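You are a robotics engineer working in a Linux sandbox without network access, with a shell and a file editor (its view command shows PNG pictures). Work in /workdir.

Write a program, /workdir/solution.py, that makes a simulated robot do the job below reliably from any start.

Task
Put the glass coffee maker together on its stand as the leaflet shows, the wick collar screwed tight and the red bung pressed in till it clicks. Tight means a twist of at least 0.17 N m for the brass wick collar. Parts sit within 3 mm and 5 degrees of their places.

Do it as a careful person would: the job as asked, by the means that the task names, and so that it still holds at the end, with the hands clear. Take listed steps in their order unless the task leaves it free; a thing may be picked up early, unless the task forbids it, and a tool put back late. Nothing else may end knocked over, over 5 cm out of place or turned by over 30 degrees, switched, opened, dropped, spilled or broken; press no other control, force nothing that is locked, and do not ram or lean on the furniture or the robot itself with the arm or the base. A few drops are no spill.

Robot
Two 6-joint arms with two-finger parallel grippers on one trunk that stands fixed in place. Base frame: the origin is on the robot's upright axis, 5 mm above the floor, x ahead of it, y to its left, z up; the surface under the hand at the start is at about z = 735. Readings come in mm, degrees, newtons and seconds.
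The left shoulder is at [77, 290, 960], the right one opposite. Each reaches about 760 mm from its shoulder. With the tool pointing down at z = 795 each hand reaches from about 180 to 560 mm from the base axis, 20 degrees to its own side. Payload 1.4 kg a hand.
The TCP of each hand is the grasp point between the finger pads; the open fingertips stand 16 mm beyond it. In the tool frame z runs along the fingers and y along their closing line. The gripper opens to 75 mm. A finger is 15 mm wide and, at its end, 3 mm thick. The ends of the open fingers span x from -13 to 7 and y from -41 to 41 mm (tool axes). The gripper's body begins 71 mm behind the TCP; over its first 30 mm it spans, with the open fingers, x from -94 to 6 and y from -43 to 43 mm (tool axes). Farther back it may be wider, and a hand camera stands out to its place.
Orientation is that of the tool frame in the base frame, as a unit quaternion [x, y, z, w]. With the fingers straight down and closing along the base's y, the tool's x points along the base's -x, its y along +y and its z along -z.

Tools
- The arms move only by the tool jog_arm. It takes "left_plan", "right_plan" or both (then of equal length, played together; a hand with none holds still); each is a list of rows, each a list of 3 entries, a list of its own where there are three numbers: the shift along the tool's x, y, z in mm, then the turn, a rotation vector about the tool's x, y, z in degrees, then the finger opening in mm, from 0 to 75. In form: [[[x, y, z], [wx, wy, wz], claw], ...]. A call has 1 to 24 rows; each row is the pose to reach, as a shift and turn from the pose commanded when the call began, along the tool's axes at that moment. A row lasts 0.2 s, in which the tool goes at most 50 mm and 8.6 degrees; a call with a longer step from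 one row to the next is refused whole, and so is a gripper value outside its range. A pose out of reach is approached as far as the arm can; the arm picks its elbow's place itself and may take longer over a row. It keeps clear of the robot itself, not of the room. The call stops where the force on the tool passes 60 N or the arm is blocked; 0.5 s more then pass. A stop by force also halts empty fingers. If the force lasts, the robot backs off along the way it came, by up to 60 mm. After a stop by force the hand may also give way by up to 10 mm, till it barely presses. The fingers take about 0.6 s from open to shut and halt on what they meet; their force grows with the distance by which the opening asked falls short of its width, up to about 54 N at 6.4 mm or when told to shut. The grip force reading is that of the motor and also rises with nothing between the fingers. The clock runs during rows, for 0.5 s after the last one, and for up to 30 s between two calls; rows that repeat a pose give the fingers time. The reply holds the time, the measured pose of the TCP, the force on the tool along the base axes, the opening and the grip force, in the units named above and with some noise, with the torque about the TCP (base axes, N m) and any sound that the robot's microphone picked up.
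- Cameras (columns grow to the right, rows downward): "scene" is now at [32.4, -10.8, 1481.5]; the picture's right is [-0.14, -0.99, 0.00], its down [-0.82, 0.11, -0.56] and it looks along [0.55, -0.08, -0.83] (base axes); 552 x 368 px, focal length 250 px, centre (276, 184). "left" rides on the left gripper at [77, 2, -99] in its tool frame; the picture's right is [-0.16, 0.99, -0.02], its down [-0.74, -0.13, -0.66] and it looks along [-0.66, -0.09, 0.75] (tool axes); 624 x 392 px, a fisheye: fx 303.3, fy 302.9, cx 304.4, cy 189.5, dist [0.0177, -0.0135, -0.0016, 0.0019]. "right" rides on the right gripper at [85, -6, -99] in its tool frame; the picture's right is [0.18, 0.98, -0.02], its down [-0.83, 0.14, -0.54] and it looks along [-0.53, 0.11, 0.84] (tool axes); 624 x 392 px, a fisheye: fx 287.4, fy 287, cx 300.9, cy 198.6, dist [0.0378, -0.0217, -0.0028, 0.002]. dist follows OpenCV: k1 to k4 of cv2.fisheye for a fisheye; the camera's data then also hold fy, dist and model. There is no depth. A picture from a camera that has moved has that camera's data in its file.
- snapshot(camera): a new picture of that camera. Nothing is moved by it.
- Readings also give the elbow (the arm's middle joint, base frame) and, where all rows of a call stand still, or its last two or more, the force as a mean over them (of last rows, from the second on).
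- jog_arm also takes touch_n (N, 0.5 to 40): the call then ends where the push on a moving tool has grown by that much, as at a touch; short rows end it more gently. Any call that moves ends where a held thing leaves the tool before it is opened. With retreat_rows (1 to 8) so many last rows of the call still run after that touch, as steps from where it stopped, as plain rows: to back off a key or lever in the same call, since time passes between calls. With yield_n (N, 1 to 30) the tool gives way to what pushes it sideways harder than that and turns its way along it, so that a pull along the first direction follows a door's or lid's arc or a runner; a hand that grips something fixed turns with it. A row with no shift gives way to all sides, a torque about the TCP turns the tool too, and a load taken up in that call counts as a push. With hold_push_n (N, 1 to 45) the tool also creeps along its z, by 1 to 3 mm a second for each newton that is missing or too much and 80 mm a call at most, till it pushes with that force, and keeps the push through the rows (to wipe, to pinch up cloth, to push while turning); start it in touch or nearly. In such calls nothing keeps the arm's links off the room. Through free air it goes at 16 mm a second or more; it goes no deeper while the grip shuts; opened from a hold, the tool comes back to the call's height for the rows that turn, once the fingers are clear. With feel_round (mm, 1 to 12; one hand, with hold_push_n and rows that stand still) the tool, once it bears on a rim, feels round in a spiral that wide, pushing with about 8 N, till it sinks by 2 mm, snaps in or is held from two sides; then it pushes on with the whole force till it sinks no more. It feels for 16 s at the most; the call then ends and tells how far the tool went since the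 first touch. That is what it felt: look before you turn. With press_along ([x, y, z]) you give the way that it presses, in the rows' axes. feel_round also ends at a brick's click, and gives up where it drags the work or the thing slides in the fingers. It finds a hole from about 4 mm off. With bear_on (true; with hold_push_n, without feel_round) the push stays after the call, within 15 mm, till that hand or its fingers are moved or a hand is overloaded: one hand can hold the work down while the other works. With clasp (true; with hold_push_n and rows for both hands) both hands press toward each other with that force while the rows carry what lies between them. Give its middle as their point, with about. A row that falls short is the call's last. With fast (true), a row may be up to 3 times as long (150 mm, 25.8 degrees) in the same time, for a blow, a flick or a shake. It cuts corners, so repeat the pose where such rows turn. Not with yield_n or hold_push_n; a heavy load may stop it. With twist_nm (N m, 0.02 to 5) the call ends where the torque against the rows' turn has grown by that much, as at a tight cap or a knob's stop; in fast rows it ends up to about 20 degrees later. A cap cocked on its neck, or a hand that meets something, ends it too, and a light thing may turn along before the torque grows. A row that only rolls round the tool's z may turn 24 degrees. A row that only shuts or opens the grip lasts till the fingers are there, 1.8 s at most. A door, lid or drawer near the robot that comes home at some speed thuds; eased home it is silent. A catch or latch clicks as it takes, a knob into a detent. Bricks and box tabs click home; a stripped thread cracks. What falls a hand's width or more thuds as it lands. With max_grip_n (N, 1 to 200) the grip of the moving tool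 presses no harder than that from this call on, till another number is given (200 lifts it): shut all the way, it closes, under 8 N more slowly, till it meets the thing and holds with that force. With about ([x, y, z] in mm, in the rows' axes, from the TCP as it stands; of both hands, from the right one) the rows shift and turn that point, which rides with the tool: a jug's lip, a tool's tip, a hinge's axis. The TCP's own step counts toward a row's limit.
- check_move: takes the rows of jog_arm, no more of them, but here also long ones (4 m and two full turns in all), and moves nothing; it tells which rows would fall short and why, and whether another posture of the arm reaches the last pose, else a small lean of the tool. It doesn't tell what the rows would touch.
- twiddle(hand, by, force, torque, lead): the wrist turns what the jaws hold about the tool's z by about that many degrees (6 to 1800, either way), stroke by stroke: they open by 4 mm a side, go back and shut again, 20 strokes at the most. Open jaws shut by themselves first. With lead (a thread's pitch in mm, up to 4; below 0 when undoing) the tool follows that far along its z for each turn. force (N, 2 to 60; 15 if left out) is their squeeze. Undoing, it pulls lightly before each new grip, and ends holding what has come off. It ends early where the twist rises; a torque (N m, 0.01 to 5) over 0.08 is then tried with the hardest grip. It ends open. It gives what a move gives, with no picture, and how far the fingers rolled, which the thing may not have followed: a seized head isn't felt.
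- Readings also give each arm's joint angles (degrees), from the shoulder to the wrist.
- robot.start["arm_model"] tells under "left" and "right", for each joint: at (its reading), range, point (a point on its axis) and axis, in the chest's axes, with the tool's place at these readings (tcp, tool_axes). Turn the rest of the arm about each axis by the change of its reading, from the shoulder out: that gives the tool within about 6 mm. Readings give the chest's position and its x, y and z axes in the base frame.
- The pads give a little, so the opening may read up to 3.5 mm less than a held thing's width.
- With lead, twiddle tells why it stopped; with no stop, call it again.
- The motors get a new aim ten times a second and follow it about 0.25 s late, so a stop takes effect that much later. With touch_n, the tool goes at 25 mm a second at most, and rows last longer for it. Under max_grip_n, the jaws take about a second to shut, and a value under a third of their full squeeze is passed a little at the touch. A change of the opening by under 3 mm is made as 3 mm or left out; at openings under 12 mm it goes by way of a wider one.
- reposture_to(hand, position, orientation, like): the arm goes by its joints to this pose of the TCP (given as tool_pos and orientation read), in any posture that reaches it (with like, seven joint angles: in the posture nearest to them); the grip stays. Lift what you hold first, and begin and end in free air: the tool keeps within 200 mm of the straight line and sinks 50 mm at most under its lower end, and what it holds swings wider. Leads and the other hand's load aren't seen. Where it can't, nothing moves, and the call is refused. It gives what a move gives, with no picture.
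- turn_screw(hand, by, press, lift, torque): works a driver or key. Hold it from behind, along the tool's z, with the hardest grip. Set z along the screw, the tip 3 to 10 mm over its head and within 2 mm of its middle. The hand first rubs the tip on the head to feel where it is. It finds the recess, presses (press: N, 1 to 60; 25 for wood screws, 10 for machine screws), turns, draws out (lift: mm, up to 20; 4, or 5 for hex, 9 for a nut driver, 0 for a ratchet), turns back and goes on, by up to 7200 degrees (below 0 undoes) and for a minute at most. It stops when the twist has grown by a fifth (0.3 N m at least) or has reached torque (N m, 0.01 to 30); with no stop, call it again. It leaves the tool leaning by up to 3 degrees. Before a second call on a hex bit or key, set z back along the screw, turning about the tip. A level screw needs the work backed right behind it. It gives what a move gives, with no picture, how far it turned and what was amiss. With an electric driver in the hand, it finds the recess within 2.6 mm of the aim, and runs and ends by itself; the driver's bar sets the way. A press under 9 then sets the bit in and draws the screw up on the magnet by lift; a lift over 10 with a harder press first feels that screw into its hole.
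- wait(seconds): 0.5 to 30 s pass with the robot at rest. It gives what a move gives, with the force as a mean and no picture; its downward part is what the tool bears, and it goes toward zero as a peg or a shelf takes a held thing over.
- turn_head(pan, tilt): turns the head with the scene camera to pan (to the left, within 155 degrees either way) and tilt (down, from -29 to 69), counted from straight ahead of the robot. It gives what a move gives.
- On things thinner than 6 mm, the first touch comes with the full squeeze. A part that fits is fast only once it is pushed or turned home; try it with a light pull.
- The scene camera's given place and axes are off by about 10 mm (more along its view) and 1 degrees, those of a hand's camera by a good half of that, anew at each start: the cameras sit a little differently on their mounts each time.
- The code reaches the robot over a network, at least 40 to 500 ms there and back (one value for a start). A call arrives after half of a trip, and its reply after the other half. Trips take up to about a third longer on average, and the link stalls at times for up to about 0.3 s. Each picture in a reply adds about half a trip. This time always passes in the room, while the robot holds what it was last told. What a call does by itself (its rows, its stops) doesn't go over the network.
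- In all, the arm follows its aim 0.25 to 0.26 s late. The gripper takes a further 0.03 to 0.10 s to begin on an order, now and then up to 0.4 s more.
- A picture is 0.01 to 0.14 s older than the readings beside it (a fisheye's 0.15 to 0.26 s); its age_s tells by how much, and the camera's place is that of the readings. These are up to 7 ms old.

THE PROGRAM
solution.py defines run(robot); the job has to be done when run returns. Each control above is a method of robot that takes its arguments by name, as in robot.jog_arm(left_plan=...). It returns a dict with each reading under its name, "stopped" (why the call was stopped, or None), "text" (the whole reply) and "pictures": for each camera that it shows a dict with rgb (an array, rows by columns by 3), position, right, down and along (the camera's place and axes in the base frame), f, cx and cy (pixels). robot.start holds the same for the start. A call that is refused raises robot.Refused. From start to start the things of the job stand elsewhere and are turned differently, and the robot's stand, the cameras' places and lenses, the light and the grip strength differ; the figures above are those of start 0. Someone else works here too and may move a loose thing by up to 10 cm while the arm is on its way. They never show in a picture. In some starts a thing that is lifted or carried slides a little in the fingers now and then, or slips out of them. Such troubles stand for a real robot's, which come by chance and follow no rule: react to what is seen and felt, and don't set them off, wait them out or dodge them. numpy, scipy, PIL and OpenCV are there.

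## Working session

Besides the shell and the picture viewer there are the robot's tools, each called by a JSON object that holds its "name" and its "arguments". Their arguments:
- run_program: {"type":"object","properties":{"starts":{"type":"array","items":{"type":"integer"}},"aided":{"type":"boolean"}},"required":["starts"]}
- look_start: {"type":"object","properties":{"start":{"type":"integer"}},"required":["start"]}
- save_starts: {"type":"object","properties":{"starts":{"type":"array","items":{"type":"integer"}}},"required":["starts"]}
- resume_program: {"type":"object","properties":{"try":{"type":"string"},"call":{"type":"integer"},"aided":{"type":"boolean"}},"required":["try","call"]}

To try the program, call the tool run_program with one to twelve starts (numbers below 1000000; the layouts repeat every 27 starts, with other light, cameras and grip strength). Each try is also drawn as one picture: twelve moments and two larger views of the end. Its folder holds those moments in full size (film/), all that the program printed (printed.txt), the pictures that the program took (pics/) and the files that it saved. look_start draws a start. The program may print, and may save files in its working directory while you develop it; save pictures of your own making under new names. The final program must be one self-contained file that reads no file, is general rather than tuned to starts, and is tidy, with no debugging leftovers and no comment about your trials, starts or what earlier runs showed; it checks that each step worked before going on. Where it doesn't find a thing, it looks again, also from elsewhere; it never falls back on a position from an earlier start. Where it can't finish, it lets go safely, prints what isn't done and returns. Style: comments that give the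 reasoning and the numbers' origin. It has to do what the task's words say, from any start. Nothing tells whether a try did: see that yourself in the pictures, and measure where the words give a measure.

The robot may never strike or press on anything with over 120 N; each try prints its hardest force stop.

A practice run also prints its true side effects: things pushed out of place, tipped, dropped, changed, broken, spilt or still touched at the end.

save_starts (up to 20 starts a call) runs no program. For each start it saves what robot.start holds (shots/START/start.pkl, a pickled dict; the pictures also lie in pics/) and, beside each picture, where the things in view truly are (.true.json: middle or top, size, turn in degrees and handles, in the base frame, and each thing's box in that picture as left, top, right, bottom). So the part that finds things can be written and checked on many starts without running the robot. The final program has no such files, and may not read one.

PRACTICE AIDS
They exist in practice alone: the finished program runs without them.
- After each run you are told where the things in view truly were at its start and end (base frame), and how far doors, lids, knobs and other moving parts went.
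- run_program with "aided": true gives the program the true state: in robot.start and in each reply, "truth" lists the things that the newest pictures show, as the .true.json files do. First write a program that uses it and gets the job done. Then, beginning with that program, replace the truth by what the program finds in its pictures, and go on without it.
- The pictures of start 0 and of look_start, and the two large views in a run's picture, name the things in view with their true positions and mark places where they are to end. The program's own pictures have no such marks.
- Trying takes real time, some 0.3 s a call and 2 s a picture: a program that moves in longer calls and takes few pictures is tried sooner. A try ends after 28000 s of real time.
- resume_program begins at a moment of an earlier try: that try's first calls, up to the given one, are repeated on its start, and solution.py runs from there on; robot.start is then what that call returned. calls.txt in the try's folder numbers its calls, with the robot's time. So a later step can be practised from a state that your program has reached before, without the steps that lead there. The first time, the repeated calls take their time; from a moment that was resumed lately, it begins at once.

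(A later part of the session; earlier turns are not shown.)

{"name": "run_program", "arguments": {"starts": [5], "aided": true}}

```text
start 5: the program ran to its end; ended at 169 s after 149 calls; force stops 0; side effects: none; picture: runs/013_start5/film.png
truly, at the start (base frame, mm): coffee maker stand middle [481.0, -97.0, 777.0], turned -100.0 degrees; copper spirit burner middle [474.0, 51.0, 751.0], turned -88.0 degrees; glass globe middle [563.0, 192.0, 795.0], turned -85.0 degrees; glass funnel middle [538.0, -348.0, 843.0], turned -92.0 degrees; blue filter rod middle [541.0, -258.0, 798.0], turned -92.0 degrees; black funnel lid middle [352.0, -208.0, 750.0], turned -114.0 degrees; brass wick collar middle [395.0, 153.0, 743.0], turned -114.0 degrees; red rubber bung middle [463.0, 165.0, 746.0], turned -101.0 degrees
truly, at the end (base frame, mm): coffee maker stand middle [481.0, -97.0, 777.0], turned -100.0 degrees; copper spirit burner middle [474.0, 51.0, 751.0], turned -88.0 degrees; glass globe middle [563.0, 192.0, 795.0], turned -85.0 degrees; glass funnel middle [538.0, -348.0, 843.0], turned -92.0 degrees; blue filter rod middle [541.0, -258.0, 798.0], turned -92.0 degrees; black funnel lid middle [352.0, -208.0, 750.0], turned -114.0 degrees; brass wick collar middle [395.0, 153.0, 743.0], turned -114.0 degrees; red rubber bung middle [463.0, 165.0, 746.0], turned -101.0 degrees; leaflet middle [735.0, 159.0, 865.0], turned -89.0 degrees
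8 F [2.3 0.9 6.7] M [0.14, -0.11, 0.03] w 28.1 0.0
       off [ 11.21   3.09 -13.06] [-0.04  1.12  0.88 -5.31 -0.19 -0.13]
 155.5 F12            p [378.27 400.06 746.41] z [  0.96   0.16 -57.29] yaw 16.8 F [ 2.9  1.1 11.2] M [0.1, -0.09, -0.04] w 28.1 0.1
       off [  7.17   1.52 -23.78] [ 0.    2.74  1.24 -6.46 -0.24 -0.14]
 156.8 F18            p [377.8  399.9  746.36] z [  1.48   0.31 -57.28] yaw 16.8 F [ 5.2  0.3 14.8] M [0.18, 0.0, 0.22] w 28.1 0.0
       off [  1.4    0.62 -33.71] [-0.07  4.27  1.69 -7.39 -0.1  -0.14]
 157.9 F24            p [377.16 399.05 746.1 ] z [  2.04   0.44 -57.26] yaw 16.8 F [ 1.7  0.4 23.3] M [0.06, -0.13, -0.1] w 28.1 0.0
       off [ -5.7   -0.09 -43.07] [-0.26  5.74  2.23 -8.21 -0.04 -0.23]
 159.1 F30            p [374.82 397.84 745.33] z [  2.45   0.52 -57.25] yaw 16.7 F [ 3.1  0.3 28.8] M [0.09, -0.14, 0.02] w 28.1 0.0
       off [-12.29  -3.41 -51.55] [-0.13  7.24  2.58 -8.79 -0.23 -0.15]
 160.3 F36            p [371.74 397.05 742.49] z [  3.16   0.83 -57.21] yaw 16.7 F [ 2.2  2.5 32.6] M [-0.04, -0.35, -0.01] w 28.1 0.1
       off [-22.49  -7.29 -57.25] [-0.09  8.71  2.65 -8.05 -0.44 -0.15]
 161.4 F42            p [370.71 396.44 742.36] z [  4.09   1.01 -57.14] yaw 16.7 F [ 3.4  0.2 39.7] M [0.13, -0.5, 0.15] w 28.1 0.1
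       off [-39.62 -12.06 -65.71] [-0.07 10.33  3.87 -7.97 -0.31 -0.13]
 162.6 F46            p [369.67 395.85 742.59] z [  5.32   1.28 -57.04] yaw 16.7 F [ 4.3  1.6 43.8] M [0.0, -0.55, 0.03] w 28.1 0.1
       off [-51.68 -16.3  -68.95] [ 0.04 11.54  4.07 -6.7  -0.33 -0.13]
 163.7 F30            p [372.03 397.04 745.16] z [  6.51   1.64 -56.91] yaw 16.6 F [ 2.9  2.  28.5] M [0.02, -0.21, 0.08] w 28.1 0.0
       off [-35.09 -11.28 -48.39] [ 0.04  7.49  3.49 -4.99 -0.23 -0.04]
 165.2 F15            p [375.68 398.33 747.12] z [  7.66   2.08 -56.75] yaw 16.8 F [-1.  -0.4 10.5] M [0.16, -0.1, 0.01] w 28.1 0.0
       off [-12.76  -3.91 -26.22] [-0.07  3.62  2.1  -3.93 -0.25 -0.24]
 166.3 F5             p [376.3  398.87 746.94] z [  7.98   2.16 -56.7 ] yaw 16.6 F [-1.3 -0.5  2.3] M [0.07, -0.07, 0.0] w 28.1 0.0
       off [ 6.49  1.36 -8.38] [ 0.    0.77  1.01 -4.02 -0.16  0.06]
 167.5 F0             p [372.87 397.93 747.93] z [  7.41   2.01 -56.78] yaw 16.5 F [-1.9 -0.7 -1.2] M [0.03, -0.09, 0.02] w 28.1 0.1
       off [18.26  6.11 -1.29] [-0.22 -0.21  0.32 -4.9  -0.21 -0.02]
 169.1 up             p [381.05 400.04 786.78] z [ -0.3   0.1 -57.3] yaw 17.5 F [-4.7 -0.9  0.4] M [-0.02, -0.07, -0.02] w 28.1 0.1
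```

```bash
cd /workdir && cat runs/013_start5/printed.txt
```

```text
[0.91 0.5  1.67 2.78 1.24] [ 0.38  0.03 -0.31] [0.73 0.21 1.21] [1.14 0.57 0.74]
[2.08 1.75 1.08 1.17 1.09] [-0.19 -0.32 -0.94] [-0.29  0.98 -2.06] [-0.18  0.03 -0.86]
[1.06 0.51 1.32 2.94 1.87] [ 0.58 -0.03  0.61] [ 0.81  0.55 -1.54] [ 0.69  0.44 -2.62]
[0.87 0.7  0.24 0.34 0.75] [0.08 0.   0.59] [ 0.19  0.59 -2.91] [-0.15  0.04 -0.34]
[1.94 0.92 1.37 0.76 0.61] [0.64 0.67 0.57] [ 0.39 -0.54 -0.37] [ 0.04  0.07 -0.85]
[1.69 1.75 1.79 2.13 1.53] [-0.03  0.35 -0.13] [-0.95  0.44 -0.77] [-1.16  0.76  0.07]
[0.7  0.79 1.03 1.05 3.64] [-0.21  0.24 -0.54] [-0.16 -0.27 -0.49] [ 0.03  0.26 -1.87]
[1.53 1.33 0.39 1.61 1.23] [ 0.27 -0.44 -0.03] [-1.11  0.06 -0.47] [-0.43  0.01 -0.51]
[1.91 0.49 1.12 0.53 2.45] [ 0.33  0.3  -0.15] [-1.42 -1.21 -2.14] [-1.2  -0.01 -1.41]
[0.8  1.76 1.25 1.4  1.61] [-0.09  0.17  0.09] [ 0.46  0.07 -0.98] [ 0.61 -0.09  0.1 ]
[1.44 1.17 1.22 1.7  1.81]
 135.8 contact        p [590.73 420.59 748.85] z [ 27.94   6.26 -49.64] yaw 12.5 F [ 1.8 -0.1  0.7] M [-0.01, 0.07, 0.05] w 28.1 0.0
 136.9 F3             p [590.41 420.55 748.2 ] z [ 27.82   6.24 -49.7 ] yaw 12.5 F [0.7 0.1 4.2] M [-0.11, -0.02, -0.04] w 28.1 0.0
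       off [-11.19  -2.26 -13.38] [-0.02  1.37 -0.17  1.72 -0.06 -0.21]
 138.2 F6             p [590.32 419.95 748.09] z [ 27.75   6.03 -49.77] yaw 12.4 F [7.3 1.4 5.9] M [-0.1, 0.03, -0.07] w 28.1 0.1
       off [-26.2   -4.76 -28.54] [-0.03  2.58  0.55  3.07  0.14 -0.2 ]
 139.5 F12            p [588.79 419.61 746.82] z [ 27.17   5.9  -50.1 ] yaw 12.4 F [-1.2 -1.5 11. ] M [-0.02, -0.06, 0.07] w 28.1 0.1
       off [-55.2  -12.56 -54.12] [ 0.06  4.66  2.31  5.23 -0.11 -0.16]
 140.9 F18            p [586.53 418.88 745.57] z [ 26.39   5.62 -50.55] yaw 12.3 F [-1.1  0.2 17.8] M [0.03, -0.19, 0.05] w 28.1 0.1
       off [-85.97 -19.73 -76.52] [ 0.13  6.97  3.79  7.6  -0.03 -0.05]
 142.2 F24            p [583.06 417.78 743.23] z [ 25.2    5.34 -51.18] yaw 12.3 F [-1.4  0.4 23.8] M [-0.01, -0.32, -0.04] w 28.1 0.1
       off [-117.09  -24.63  -93.47] [-0.06  9.09  5.38  9.75 -0.07 -0.27]
 143.6 F30            p [579.79 416.39 737.53] z [ 24.26   4.93 -51.67] yaw 12.2 F [-2.2  0.5 29.3] M [0.09, -0.59, 0.0] w 28.1 0.1
       off [-148.65  -32.2  -103.24] [ 0.04 11.21  6.19 13.16 -0.04 -0.07]
   ! {'stopped': 'stopped in row 4 (left hand): the arm was blocked (hand on something outside); the commanded pose is now the measured one'}
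 145.4 F36            p [594.95 420.48 748.99] z [ 27.17   5.8  -50.11] yaw 12.2 F [-3.3 -0.9  0.6] M [0.01, 0.01, -0.02] w 28.1 0.1
       off [0. 0. 0.] [0. 0. 0. 0. 0. 0.]
 146.8 up             p [574.3  416.24 772.89] z [ 23.79   5.24 -51.86] yaw 12.6 F [-6.8 -1.5  0. ] M [-0.02, -0.05, -0.04] w 28.1 0.0
 152.1 contact        p [379.19 400.16 746.47] z [  0.06  -0.09 -57.3 ] yaw 17.1 F [1.9 0.  1.3] M [0.06, -0.05, 0.01] w 28.1 0.2
 153.2 F3             p [378.79 399.95 746.44] z [  0.35  -0.11 -57.3 ] yaw 16.8 F [0.9 1.  2. ] M [0.1, 0.0, 0.04] w 28.1 0.2
       off [13.58  4.07 -7.86] [-0.07  0.5   0.41 -4.54 -0.08  0.17]
 154.4 F6             p [378.74 399.96 746.32] z [  0.6   -0.03 -57.3 ] yaw 16.8 F [2.3 0.9 6.7] M [0.14, -0.11, 0.03] w 28.1 0.0
       off [ 11.21   3.09 -13.06] [-0.04  1.12  0.88 -5.31 -0.19 -0.13]
 155.5 F12            p [378.27 400.06 746.41] z [  0.96   0.16 -57.29] yaw 16.8 F [ 2.9  1.1 11.2] M [0.1, -0.09, -0.04] w 28.1 0.1
       off [  7.17   1.52 -23.78] [ 0.    2.74  1.24 -6.46 -0.24 -0.14]
 156.8 F18            p [377.8  399.9  746.36] z [  1.48   0.31 -57.28] yaw 16.8 F [ 5.2  0.3 14.8] M [0.18, 0.0, 0.22] w 28.1 0.0
       off [  1.4    0.62 -33.71] [-0.07  4.27  1.69 -7.39 -0.1  -0.14]
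 157.9 F24            p [377.16 399.05 746.1 ] z [  2.04   0.44 -57.26] yaw 16.8 F [ 1.7  0.4 23.3] M [0.06, -0.13, -0.1] w 28.1 0.0
       off [ -5.7   -0.09 -43.07] [-0.26  5.74  2.23 -8.21 -0.04 -0.23]
 159.1 F30            p [374.82 397.84 745.33] z [  2.45   0.52 -57.25] yaw 16.7 F [ 3.1  0.3 28.8] M [0.09, -0.14, 0.02] w 28.1 0.0
       off [-12.29  -3.41 -51.55] [-0.13  7.24  2.58 -8.79 -0.23 -0.15]
 160.3 F36            p [371.74 397.05 742.49] z [  3.16   0.83 -57.21] yaw 16.7 F [ 2.2  2.5 32.6] M [-0.04, -0.35, -0.01] w 28.1 0.1
       off [-22.49  -7.29 -57.25] [-0.09  8.71  2.65 -8.05 -0.44 -0.15]
 161.4 F42            p [370.71 396.44 742.36] z [  4.09   1.01 -57.14] yaw 16.7 F [ 3.4  0.2 39.7] M [0.13, -0.5, 0.15] w 28.1 0.1
       off [-39.62 -12.06 -65.71] [-0.07 10.33  3.87 -7.97 -0.31 -0.13]
 162.6 F46            p [369.67 395.85 742.59] z [  5.32   1.28 -57.04] yaw 16.7 F [ 4.3  1.6 43.8] M [0.0, -0.55, 0.03] w 28.1 0.1
       off [-51.68 -16.3  -68.95] [ 0.04 11.54  4.07 -6.7  -0.33 -0.13]
 163.7 F30            p [372.03 397.04 745.16] z [  6.51   1.64 -56.91] yaw 16.6 F [ 2.9  2.  28.5] M [0.02, -0.21, 0.08] w 28.1 0.0
       off [-35.09 -11.28 -48.39] [ 0.04  7.49  3.49 -4.99 -0.23 -0.04]
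 165.2 F15            p [375.68 398.33 747.12] z [  7.66   2.08 -56.75] yaw 16.8 F [-1.  -0.4 10.5] M [0.16, -0.1, 0.01] w 28.1 0.0
       off [-12.76  -3.91 -26.22] [-0.07  3.62  2.1  -3.93 -0.25 -0.24]
 166.3 F5             p [376.3  398.87 746.94] z [  7.98   2.16 -56.7 ] yaw 16.6 F [-1.3 -0.5  2.3] M [0.07, -0.07, 0.0] w 28.1 0.0
       off [ 6.49  1.36 -8.38] [ 0.    0.77  1.01 -4.02 -0.16  0.06]
 167.5 F0             p [372.87 397.93 747.93] z [  7.41   2.01 -56.78] yaw 16.5 F [-1.9 -0.7 -1.2] M [0.03, -0.09, 0.02] w 28.1 0.1
       off [18.26  6.11 -1.29] [-0.22 -0.21  0.32 -4.9  -0.21 -0.02]
 169.1 up             p [381.05 400.04 786.78] z [ -0.3   0.1 -57.3] yaw 17.5 F [-4.7 -0.9  0.4] M [-0.02, -0.07, -0.02] w 28.1 0.1
```

```bash
cd /workdir && ls -la . src dev && wc -l src/* dev/*.py && cat src/10_geometry.py src/20_arm.py
```

```text
.:
total 100
drwxr-xr-x 11 agent agent  4096 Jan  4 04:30 .
drwxr-xr-x 22 root  root   4096 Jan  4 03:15 ..
drwxr-xr-x  2 agent agent  4096 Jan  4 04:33 __pycache__
drwxr-xr-x  3 agent agent  4096 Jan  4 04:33 dev
drwxr-xr-x  2 agent agent  4096 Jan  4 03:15 pics
drwxr-xr-x 23 agent agent  4096 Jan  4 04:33 runs
drwxr-xr-x 16 agent agent  4096 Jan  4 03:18 shots
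-rw-r--r--  1 agent agent 57008 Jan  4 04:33 solution.py
drwxr-xr-x  2 agent agent  4096 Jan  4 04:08 src
drwxr-xr-x  2 agent agent  4096 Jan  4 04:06 src_old
drwxr-xr-x  3 agent agent  4096 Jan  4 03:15 start0
drwxr-xr-x  2 agent agent  4096 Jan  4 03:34 v

dev:
total 152
drwxr-xr-x  3 agent agent 4096 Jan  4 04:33 .
drwxr-xr-x 11 agent agent 4096 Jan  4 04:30 ..
drwxr-xr-x  2 agent agent 4096 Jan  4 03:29 __pycache__
-rw-r--r--  1 agent agent 5388 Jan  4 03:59 all.pkl
-rw-r--r--  1 agent agent 3507 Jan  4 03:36 ba.py
-rw-r--r--  1 agent agent 1867 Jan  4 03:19 base0.py
-rw-r--r--  1 agent agent 3149 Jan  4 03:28 base1.py
-rw-r--r--  1 agent agent 1283 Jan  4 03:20 cam.py
-rw-r--r--  1 agent agent  681 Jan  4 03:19 e1.py
-rw-r--r--  1 agent agent 1727 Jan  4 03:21 e2.py
-rw-r--r--  1 agent agent  938 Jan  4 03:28 e3.py
-rw-r--r--  1 agent agent 2659 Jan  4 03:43 e4.py
-rw-r--r--  1 agent agent 8759 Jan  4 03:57 fitall.py
-rw-r--r--  1 agent agent 2616 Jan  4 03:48 fitfinger.py
-rw-r--r--  1 agent agent 2015 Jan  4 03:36 fitkin.py
-rw-r--r--  1 agent agent 3259 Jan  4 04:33 h.py
-rw-r--r--  1 agent agent 1593 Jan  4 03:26 kin.py
-rw-r--r--  1 agent agent  473 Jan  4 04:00 ld.py
-rw-r--r--  1 agent agent  202 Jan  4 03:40 lib.py
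-rwxr-xr-x  1 agent agent  178 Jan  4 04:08 mk.sh
-rw-r--r--  1 agent agent  712 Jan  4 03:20 mont.py
-rw-r--r--  1 agent agent  762 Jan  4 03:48 mounts.pkl
-rw-r--r--  1 agent agent 3304 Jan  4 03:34 sfm.py
-rw-r--r--  1 agent agent  309 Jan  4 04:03 t1.py
-rw-r--r--  1 agent agent  579 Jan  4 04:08 t2.py
-rw-r--r--  1 agent agent  530 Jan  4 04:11 t3.py
-rw-r--r--  1 agent agent  881 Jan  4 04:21 t4.py
-rw-r--r--  1 agent agent  709 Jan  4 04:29 t5.py
-rw-r--r--  1 agent agent  830 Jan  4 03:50 t_cal.py
-rw-r--r--  1 agent agent  738 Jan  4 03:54 t_fit.py
-rw-r--r--  1 agent agent 3032 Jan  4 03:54 vw.py
-rw-r--r--  1 agent agent 2786 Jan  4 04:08 x1.py
-rw-r--r--  1 agent agent 1473 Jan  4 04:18 x2.py
-rw-r--r--  1 agent agent 1015 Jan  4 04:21 x3.py
-rw-r--r--  1 agent agent 1413 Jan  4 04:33 x4.py

src:
total 72
drwxr-xr-x  2 agent agent  4096 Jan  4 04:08 .
drwxr-xr-x 11 agent agent  4096 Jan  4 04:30 ..
-rw-r--r--  1 agent agent  3905 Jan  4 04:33 10_geometry.py
-rw-r--r--  1 agent agent  5570 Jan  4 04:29 20_arm.py
-rw-r--r--  1 agent agent  7653 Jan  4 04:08 25_view.py
-rw-r--r--  1 agent agent  6934 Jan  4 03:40 30_calib.py
-rw-r--r--  1 agent agent  3565 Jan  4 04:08 40_shapes.py
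-rw-r--r--  1 agent agent  4720 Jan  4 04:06 45_parts.py
-rw-r--r--  1 agent agent  5897 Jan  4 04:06 50_fit.py
-rw-r--r--  1 agent agent  2677 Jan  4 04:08 60_world.py
-rw-r--r--  1 agent agent 11415 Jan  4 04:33 70_rig.py
   125 src/10_geometry.py
   105 src/20_arm.py
   137 src/25_view.py
   123 src/30_calib.py
    63 src/40_shapes.py
    69 src/45_parts.py
   110 src/50_fit.py
    55 src/60_world.py
   218 src/70_rig.py
    45 dev/ba.py
    40 dev/base0.py
    58 dev/base1.py
    27 dev/cam.py
    15 dev/e1.py
    24 dev/e2.py
    19 dev/e3.py
    41 dev/e4.py
   134 dev/fitall.py
    47 dev/fitfinger.py
    40 dev/fitkin.py
    54 dev/h.py
    32 dev/kin.py
     9 dev/ld.py
     4 dev/lib.py
    15 dev/mont.py
    57 dev/sfm.py
     5 dev/t1.py
    14 dev/t2.py
     9 dev/t3.py
    16 dev/t4.py
    11 dev/t5.py
    14 dev/t_cal.py
    11 dev/t_fit.py
    47 dev/vw.py
    37 dev/x1.py
    23 dev/x2.py
    16 dev/x3.py
    21 dev/x4.py
  1890 total
from functools import lru_cache
from itertools import product

import cv2
import numpy as np
from scipy import ndimage, sparse
from scipy.sparse.csgraph import connected_components
from scipy.spatial.transform import Rotation

HANDS = ("left", "right")
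SIDE = {"left": 1.0, "right": -1.0}
OTHER = {"left": "right", "right": "left"}
UP = np.array([0.0, 0.0, 1.0])


# ------------------------------------------------------------------ geometry
# Millimetres and degrees throughout; a pose is a 4 x 4 matrix.

def unit(v):
    v = np.asarray(v, float)
    return v / np.maximum(np.linalg.norm(v, axis=-1, keepdims=True), 1e-12)


def skew(v):
    """Cross-product matrices of one vector or of many."""
    return np.cross(np.eye(3), np.asarray(v, float)[..., None, :])


def turn(rotvec):
    return cv2.Rodrigues(np.radians(np.asarray(rotvec, float)))[0]


def turn_of(matrix):
    return Rotation.from_matrix(matrix).as_rotvec(degrees=True)


def nearest_turn(matrix):
    """The rotation that a matrix of rounded figures stands for."""
    return Rotation.from_matrix(matrix).as_matrix()


def pose(position=(0, 0, 0), axes=np.eye(3)):
    T = np.eye(4)
    T[:3, :3], T[:3, 3] = axes, position
    return T


def inverse(T):
    return pose(-T[:3, :3].T @ T[:3, 3], T[:3, :3].T)


def apply(T, points):
    return np.asarray(points, float) @ T[:3, :3].T + T[:3, 3]


def shifted(T, shift):
    return pose(T[:3, 3] + shift, T[:3, :3])


def between(A, B, t):
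    """The pose at the share t of the straight way from A to B."""
    return pose(A[:3, 3] + t * (B[:3, 3] - A[:3, 3]), A[:3, :3] @ turn(t * turn_of(A[:3, :3].T @ B[:3, :3])))


def apart(A, B):
    """Distance and angle between two poses."""
    return float(np.linalg.norm(B[:3, 3] - A[:3, 3])), float(np.linalg.norm(turn_of(A[:3, :3].T @ B[:3, :3])))


def heading(yaw):
    return np.array([np.cos(np.radians(yaw)), np.sin(np.radians(yaw)), 0.0])


def bearing(v):
    return float(np.degrees(np.arctan2(v[1], v[0])))


def wrap(angle):
    return (angle + 180.0) % 360.0 - 180.0


def lean(T):
    """Angle between a part's axis and the vertical."""
    return float(np.degrees(np.arccos(np.clip(T[2, 2], -1, 1))))


def hand_axes(yaw, pitch):
    """Tool axes with a level closing line: pitch 0 points the fingers down, 90 ahead along yaw."""
    return turn([0, 0, yaw]) @ turn([0, -pitch, 0]) @ np.diag([-1.0, 1.0, -1.0])


class Lens:
    """The pinhole or fisheye model that comes with a picture."""

    def __init__(self, picture):
        self.f = np.array([picture["f"], picture.get("fy", picture["f"])])
        self.c = np.array([picture["cx"], picture["cy"]])
        self.k = np.array(picture["dist"]) if "dist" in picture else None

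    def _stretch(self, angle):
        a = angle * angle
        return 1 + a * (self.k[0] + a * (self.k[1] + a * (self.k[2] + a * self.k[3])))

    def project(self, q):
        if self.k is None:
            return q[..., :2] / np.maximum(q[..., 2:], 1e-3) * self.f + self.c
        r = np.maximum(np.hypot(q[..., 0], q[..., 1]), 1e-9)
        angle = np.minimum(np.arctan2(r, q[..., 2]), 1.5)
        return q[..., :2] * (angle * self._stretch(angle) / r)[..., None] * self.f + self.c

    def jacobian(self, q):
        return np.stack([self.project(q + e) - self.project(q - e) for e in 0.05 * np.eye(3)], -1) / 0.1

    def rays(self, pixels):
        m = (np.asarray(pixels, float) - self.c) / self.f
        if self.k is None:
            return unit(np.concatenate([m, np.ones_like(m[..., :1])], -1))
        angle = r = np.maximum(np.linalg.norm(m, axis=-1), 1e-9)
        for _ in range(6):
            angle = r / self._stretch(angle)
        return np.concatenate([m * (np.sin(angle) / r)[..., None], np.cos(angle)[..., None]], -1)


def camera_pose(picture):
    return pose(picture["position"], nearest_turn(np.array([picture["right"], picture["down"], picture["along"]]).T))


# ---------------------------------------------------------------- arm model

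REAL_JOINTS = [0, 1, 3, 4, 5, 6]    # the third of the seven readings is a joint that this arm lacks
# Masses (kg) of the links beyond joints 2 to 6, estimated from their size, and the give of each
# joint (degrees per N m) that, with these masses, accounts for the sag that the cameras measure.
LINK_MASS = np.array([1.4, 1.0, 0.45, 0.4, 0.7])
JOINT_GIVE = np.array([0.0, 0.05, 0.04, 0.2, 0.8, 0.0])
BACKLASH = np.array([0.08, 0, 0, 0, 0, 0])    # degrees either way; gravity takes it up in the other joints
OFFSETS, CAMERA, SAG, FOOTING = slice(0, 6), slice(6, 12), 12, slice(13, 18)


class ArmModel:
    """Kinematics of one arm, and the errors of its readings as far as they are calibrated.

    `error` holds the joints' constant offsets, the camera's shift and turn in its own axes, the
    relative size of the sag under gravity less one, and the shift and tilt of the arm's foot.
    """

    def __init__(self, start, hand):
        model = start["arm_model"][hand]
        chest = pose(start["chest position"], nearest_turn(np.array(start["chest axes"]).T))
        self.hand = hand
        self.home = np.array(model["at"])[REAL_JOINTS]
        self.limits = np.array(model["range"])[REAL_JOINTS]
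        self.points = apply(chest, np.array(model["point"])[REAL_JOINTS])
        self.axes = unit(np.array(model["axis"])[REAL_JOINTS] @ chest[:3, :3].T)
        self.tool = chest @ pose(model["tcp"], nearest_turn(np.array(model["tool_axes"]).T))
        self.base = self.points[0] * [1, 1, 0]
        self.error = np.zeros(18)
        self.mount = inverse(self.read_pose(start)) @ camera_pose(start["pictures"][hand])

    def read_pose(self, reply):
        return pose(reply[self.hand + "_tool_pos"], Rotation.from_quat(reply[self.hand + "_orientation"]).as_matrix())

    def read_joints(self, reply):
        """The motors' angles. They are read to 0.1 degrees, so the tool's position, read to 0.1 mm, refines them."""
        joints = np.array(reply[self.hand + "_joint angles"])[REAL_JOINTS]
        T, J = self.jacobian(joints)
        J = np.radians(J[:3])
        return joints + J.T @ np.linalg.solve(J @ J.T + np.eye(3), reply[self.hand + "_tool_pos"] - T[:3, 3])

    def chain(self, joints):
        """The tool's pose, and a point on each joint's axis with that axis."""
        R, t, points, axes = np.eye(3), np.zeros(3), np.zeros((6, 3)), np.zeros((6, 3))
        for i in range(6):
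            points[i], axes[i] = R @ self.points[i] + t, R @ self.axes[i]
            R = R @ turn(self.axes[i] * (joints[i] - self.home[i]))
            t = points[i] - R @ self.points[i]
        return pose(t, R) @ self.tool, points, axes

    def jacobian(self, joints):
        """The tool's pose, and its shift and turn per radian of each joint."""
        T, points, axes = self.chain(joints)
        return T, np.vstack([(skew(axes) @ (T[:3, 3] - points)[..., None])[..., 0].T, axes.T])

    def invert(self, target, guess):
        """The chain's angles for a pose, or None (damped least squares; a radian counts as 200 mm)."""
        joints, last, scale = np.array(guess, float), np.inf, np.radians([1, 1, 1, 200, 200, 200])
        for _ in range(40):
            T, J = self.jacobian(joints)
            miss = np.r_[target[:3, 3] - T[:3, 3], scale[3:] * turn_of(target[:3, :3] @ T[:3, :3].T)]
            size, J = np.linalg.norm(miss), J * scale[:, None]
            if size < 0.02 or abs(last - size) < 1e-3 * size:
                break
            step = np.linalg.solve(J.T @ J + 0.01 * np.eye(6), J.T @ miss)
            joints, last = joints + step * min(1, 25 / np.abs(step).max()), size
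            joints = np.clip(joints, self.limits[:, 0] - 8, self.limits[:, 1] + 8)
        return joints if size < 0.2 else None

    def sag(self, joints):
        T, points, axes = self.chain(joints)
        centres = np.vstack([(points[1:4] + points[2:5]) / 2, points[5], apply(T, [-40, 0, -95])])
        moments = np.cumsum((centres * LINK_MASS[:, None])[::-1], 0)[::-1]
        masses = np.cumsum(LINK_MASS[::-1])[::-1]
        torque = (skew(moments - masses[:, None] * points[1:]) @ (-9.81e-3 * UP) * axes[1:]).sum(1)
        return JOINT_GIVE * np.r_[0, torque]

    def deviation(self, joints):
        return self.error[OFFSETS] + (1 + self.error[SAG]) * self.sag(joints)

    def footing(self):
        R = turn([*self.error[FOOTING][3:], 0])
        return pose(self.points[0] - R @ self.points[0] + self.error[FOOTING][:3], R)

    def true_chain(self, joints):
        """As chain, but where the arm truly is at these angles of its motors."""
        T, points, axes = self.chain(joints + self.deviation(joints))
        footing = self.footing()
        return footing @ T, apply(footing, points), axes @ footing[:3, :3].T

    def camera(self):
        """The camera's true pose in the tool frame."""
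        return self.mount @ pose(self.error[CAMERA][:3], turn(self.error[CAMERA][3:]))

    def solve(self, target, guess):
        """Motor angles that truly put the tool at the target, or None."""
        links = self.invert(inverse(self.footing()) @ target, guess)
        return None if links is None else links - self.deviation(links - self.error[OFFSETS])

    def slack(self, joints):
        """Degrees left to the nearest joint limit; the elbow is straight at 14, and stiff near it."""
        low = np.maximum(self.limits[:, 0], [-180, -180, 22, -180, 8, -180])
        return float(np.minimum(joints - low, self.limits[:, 1] - joints).min())
```

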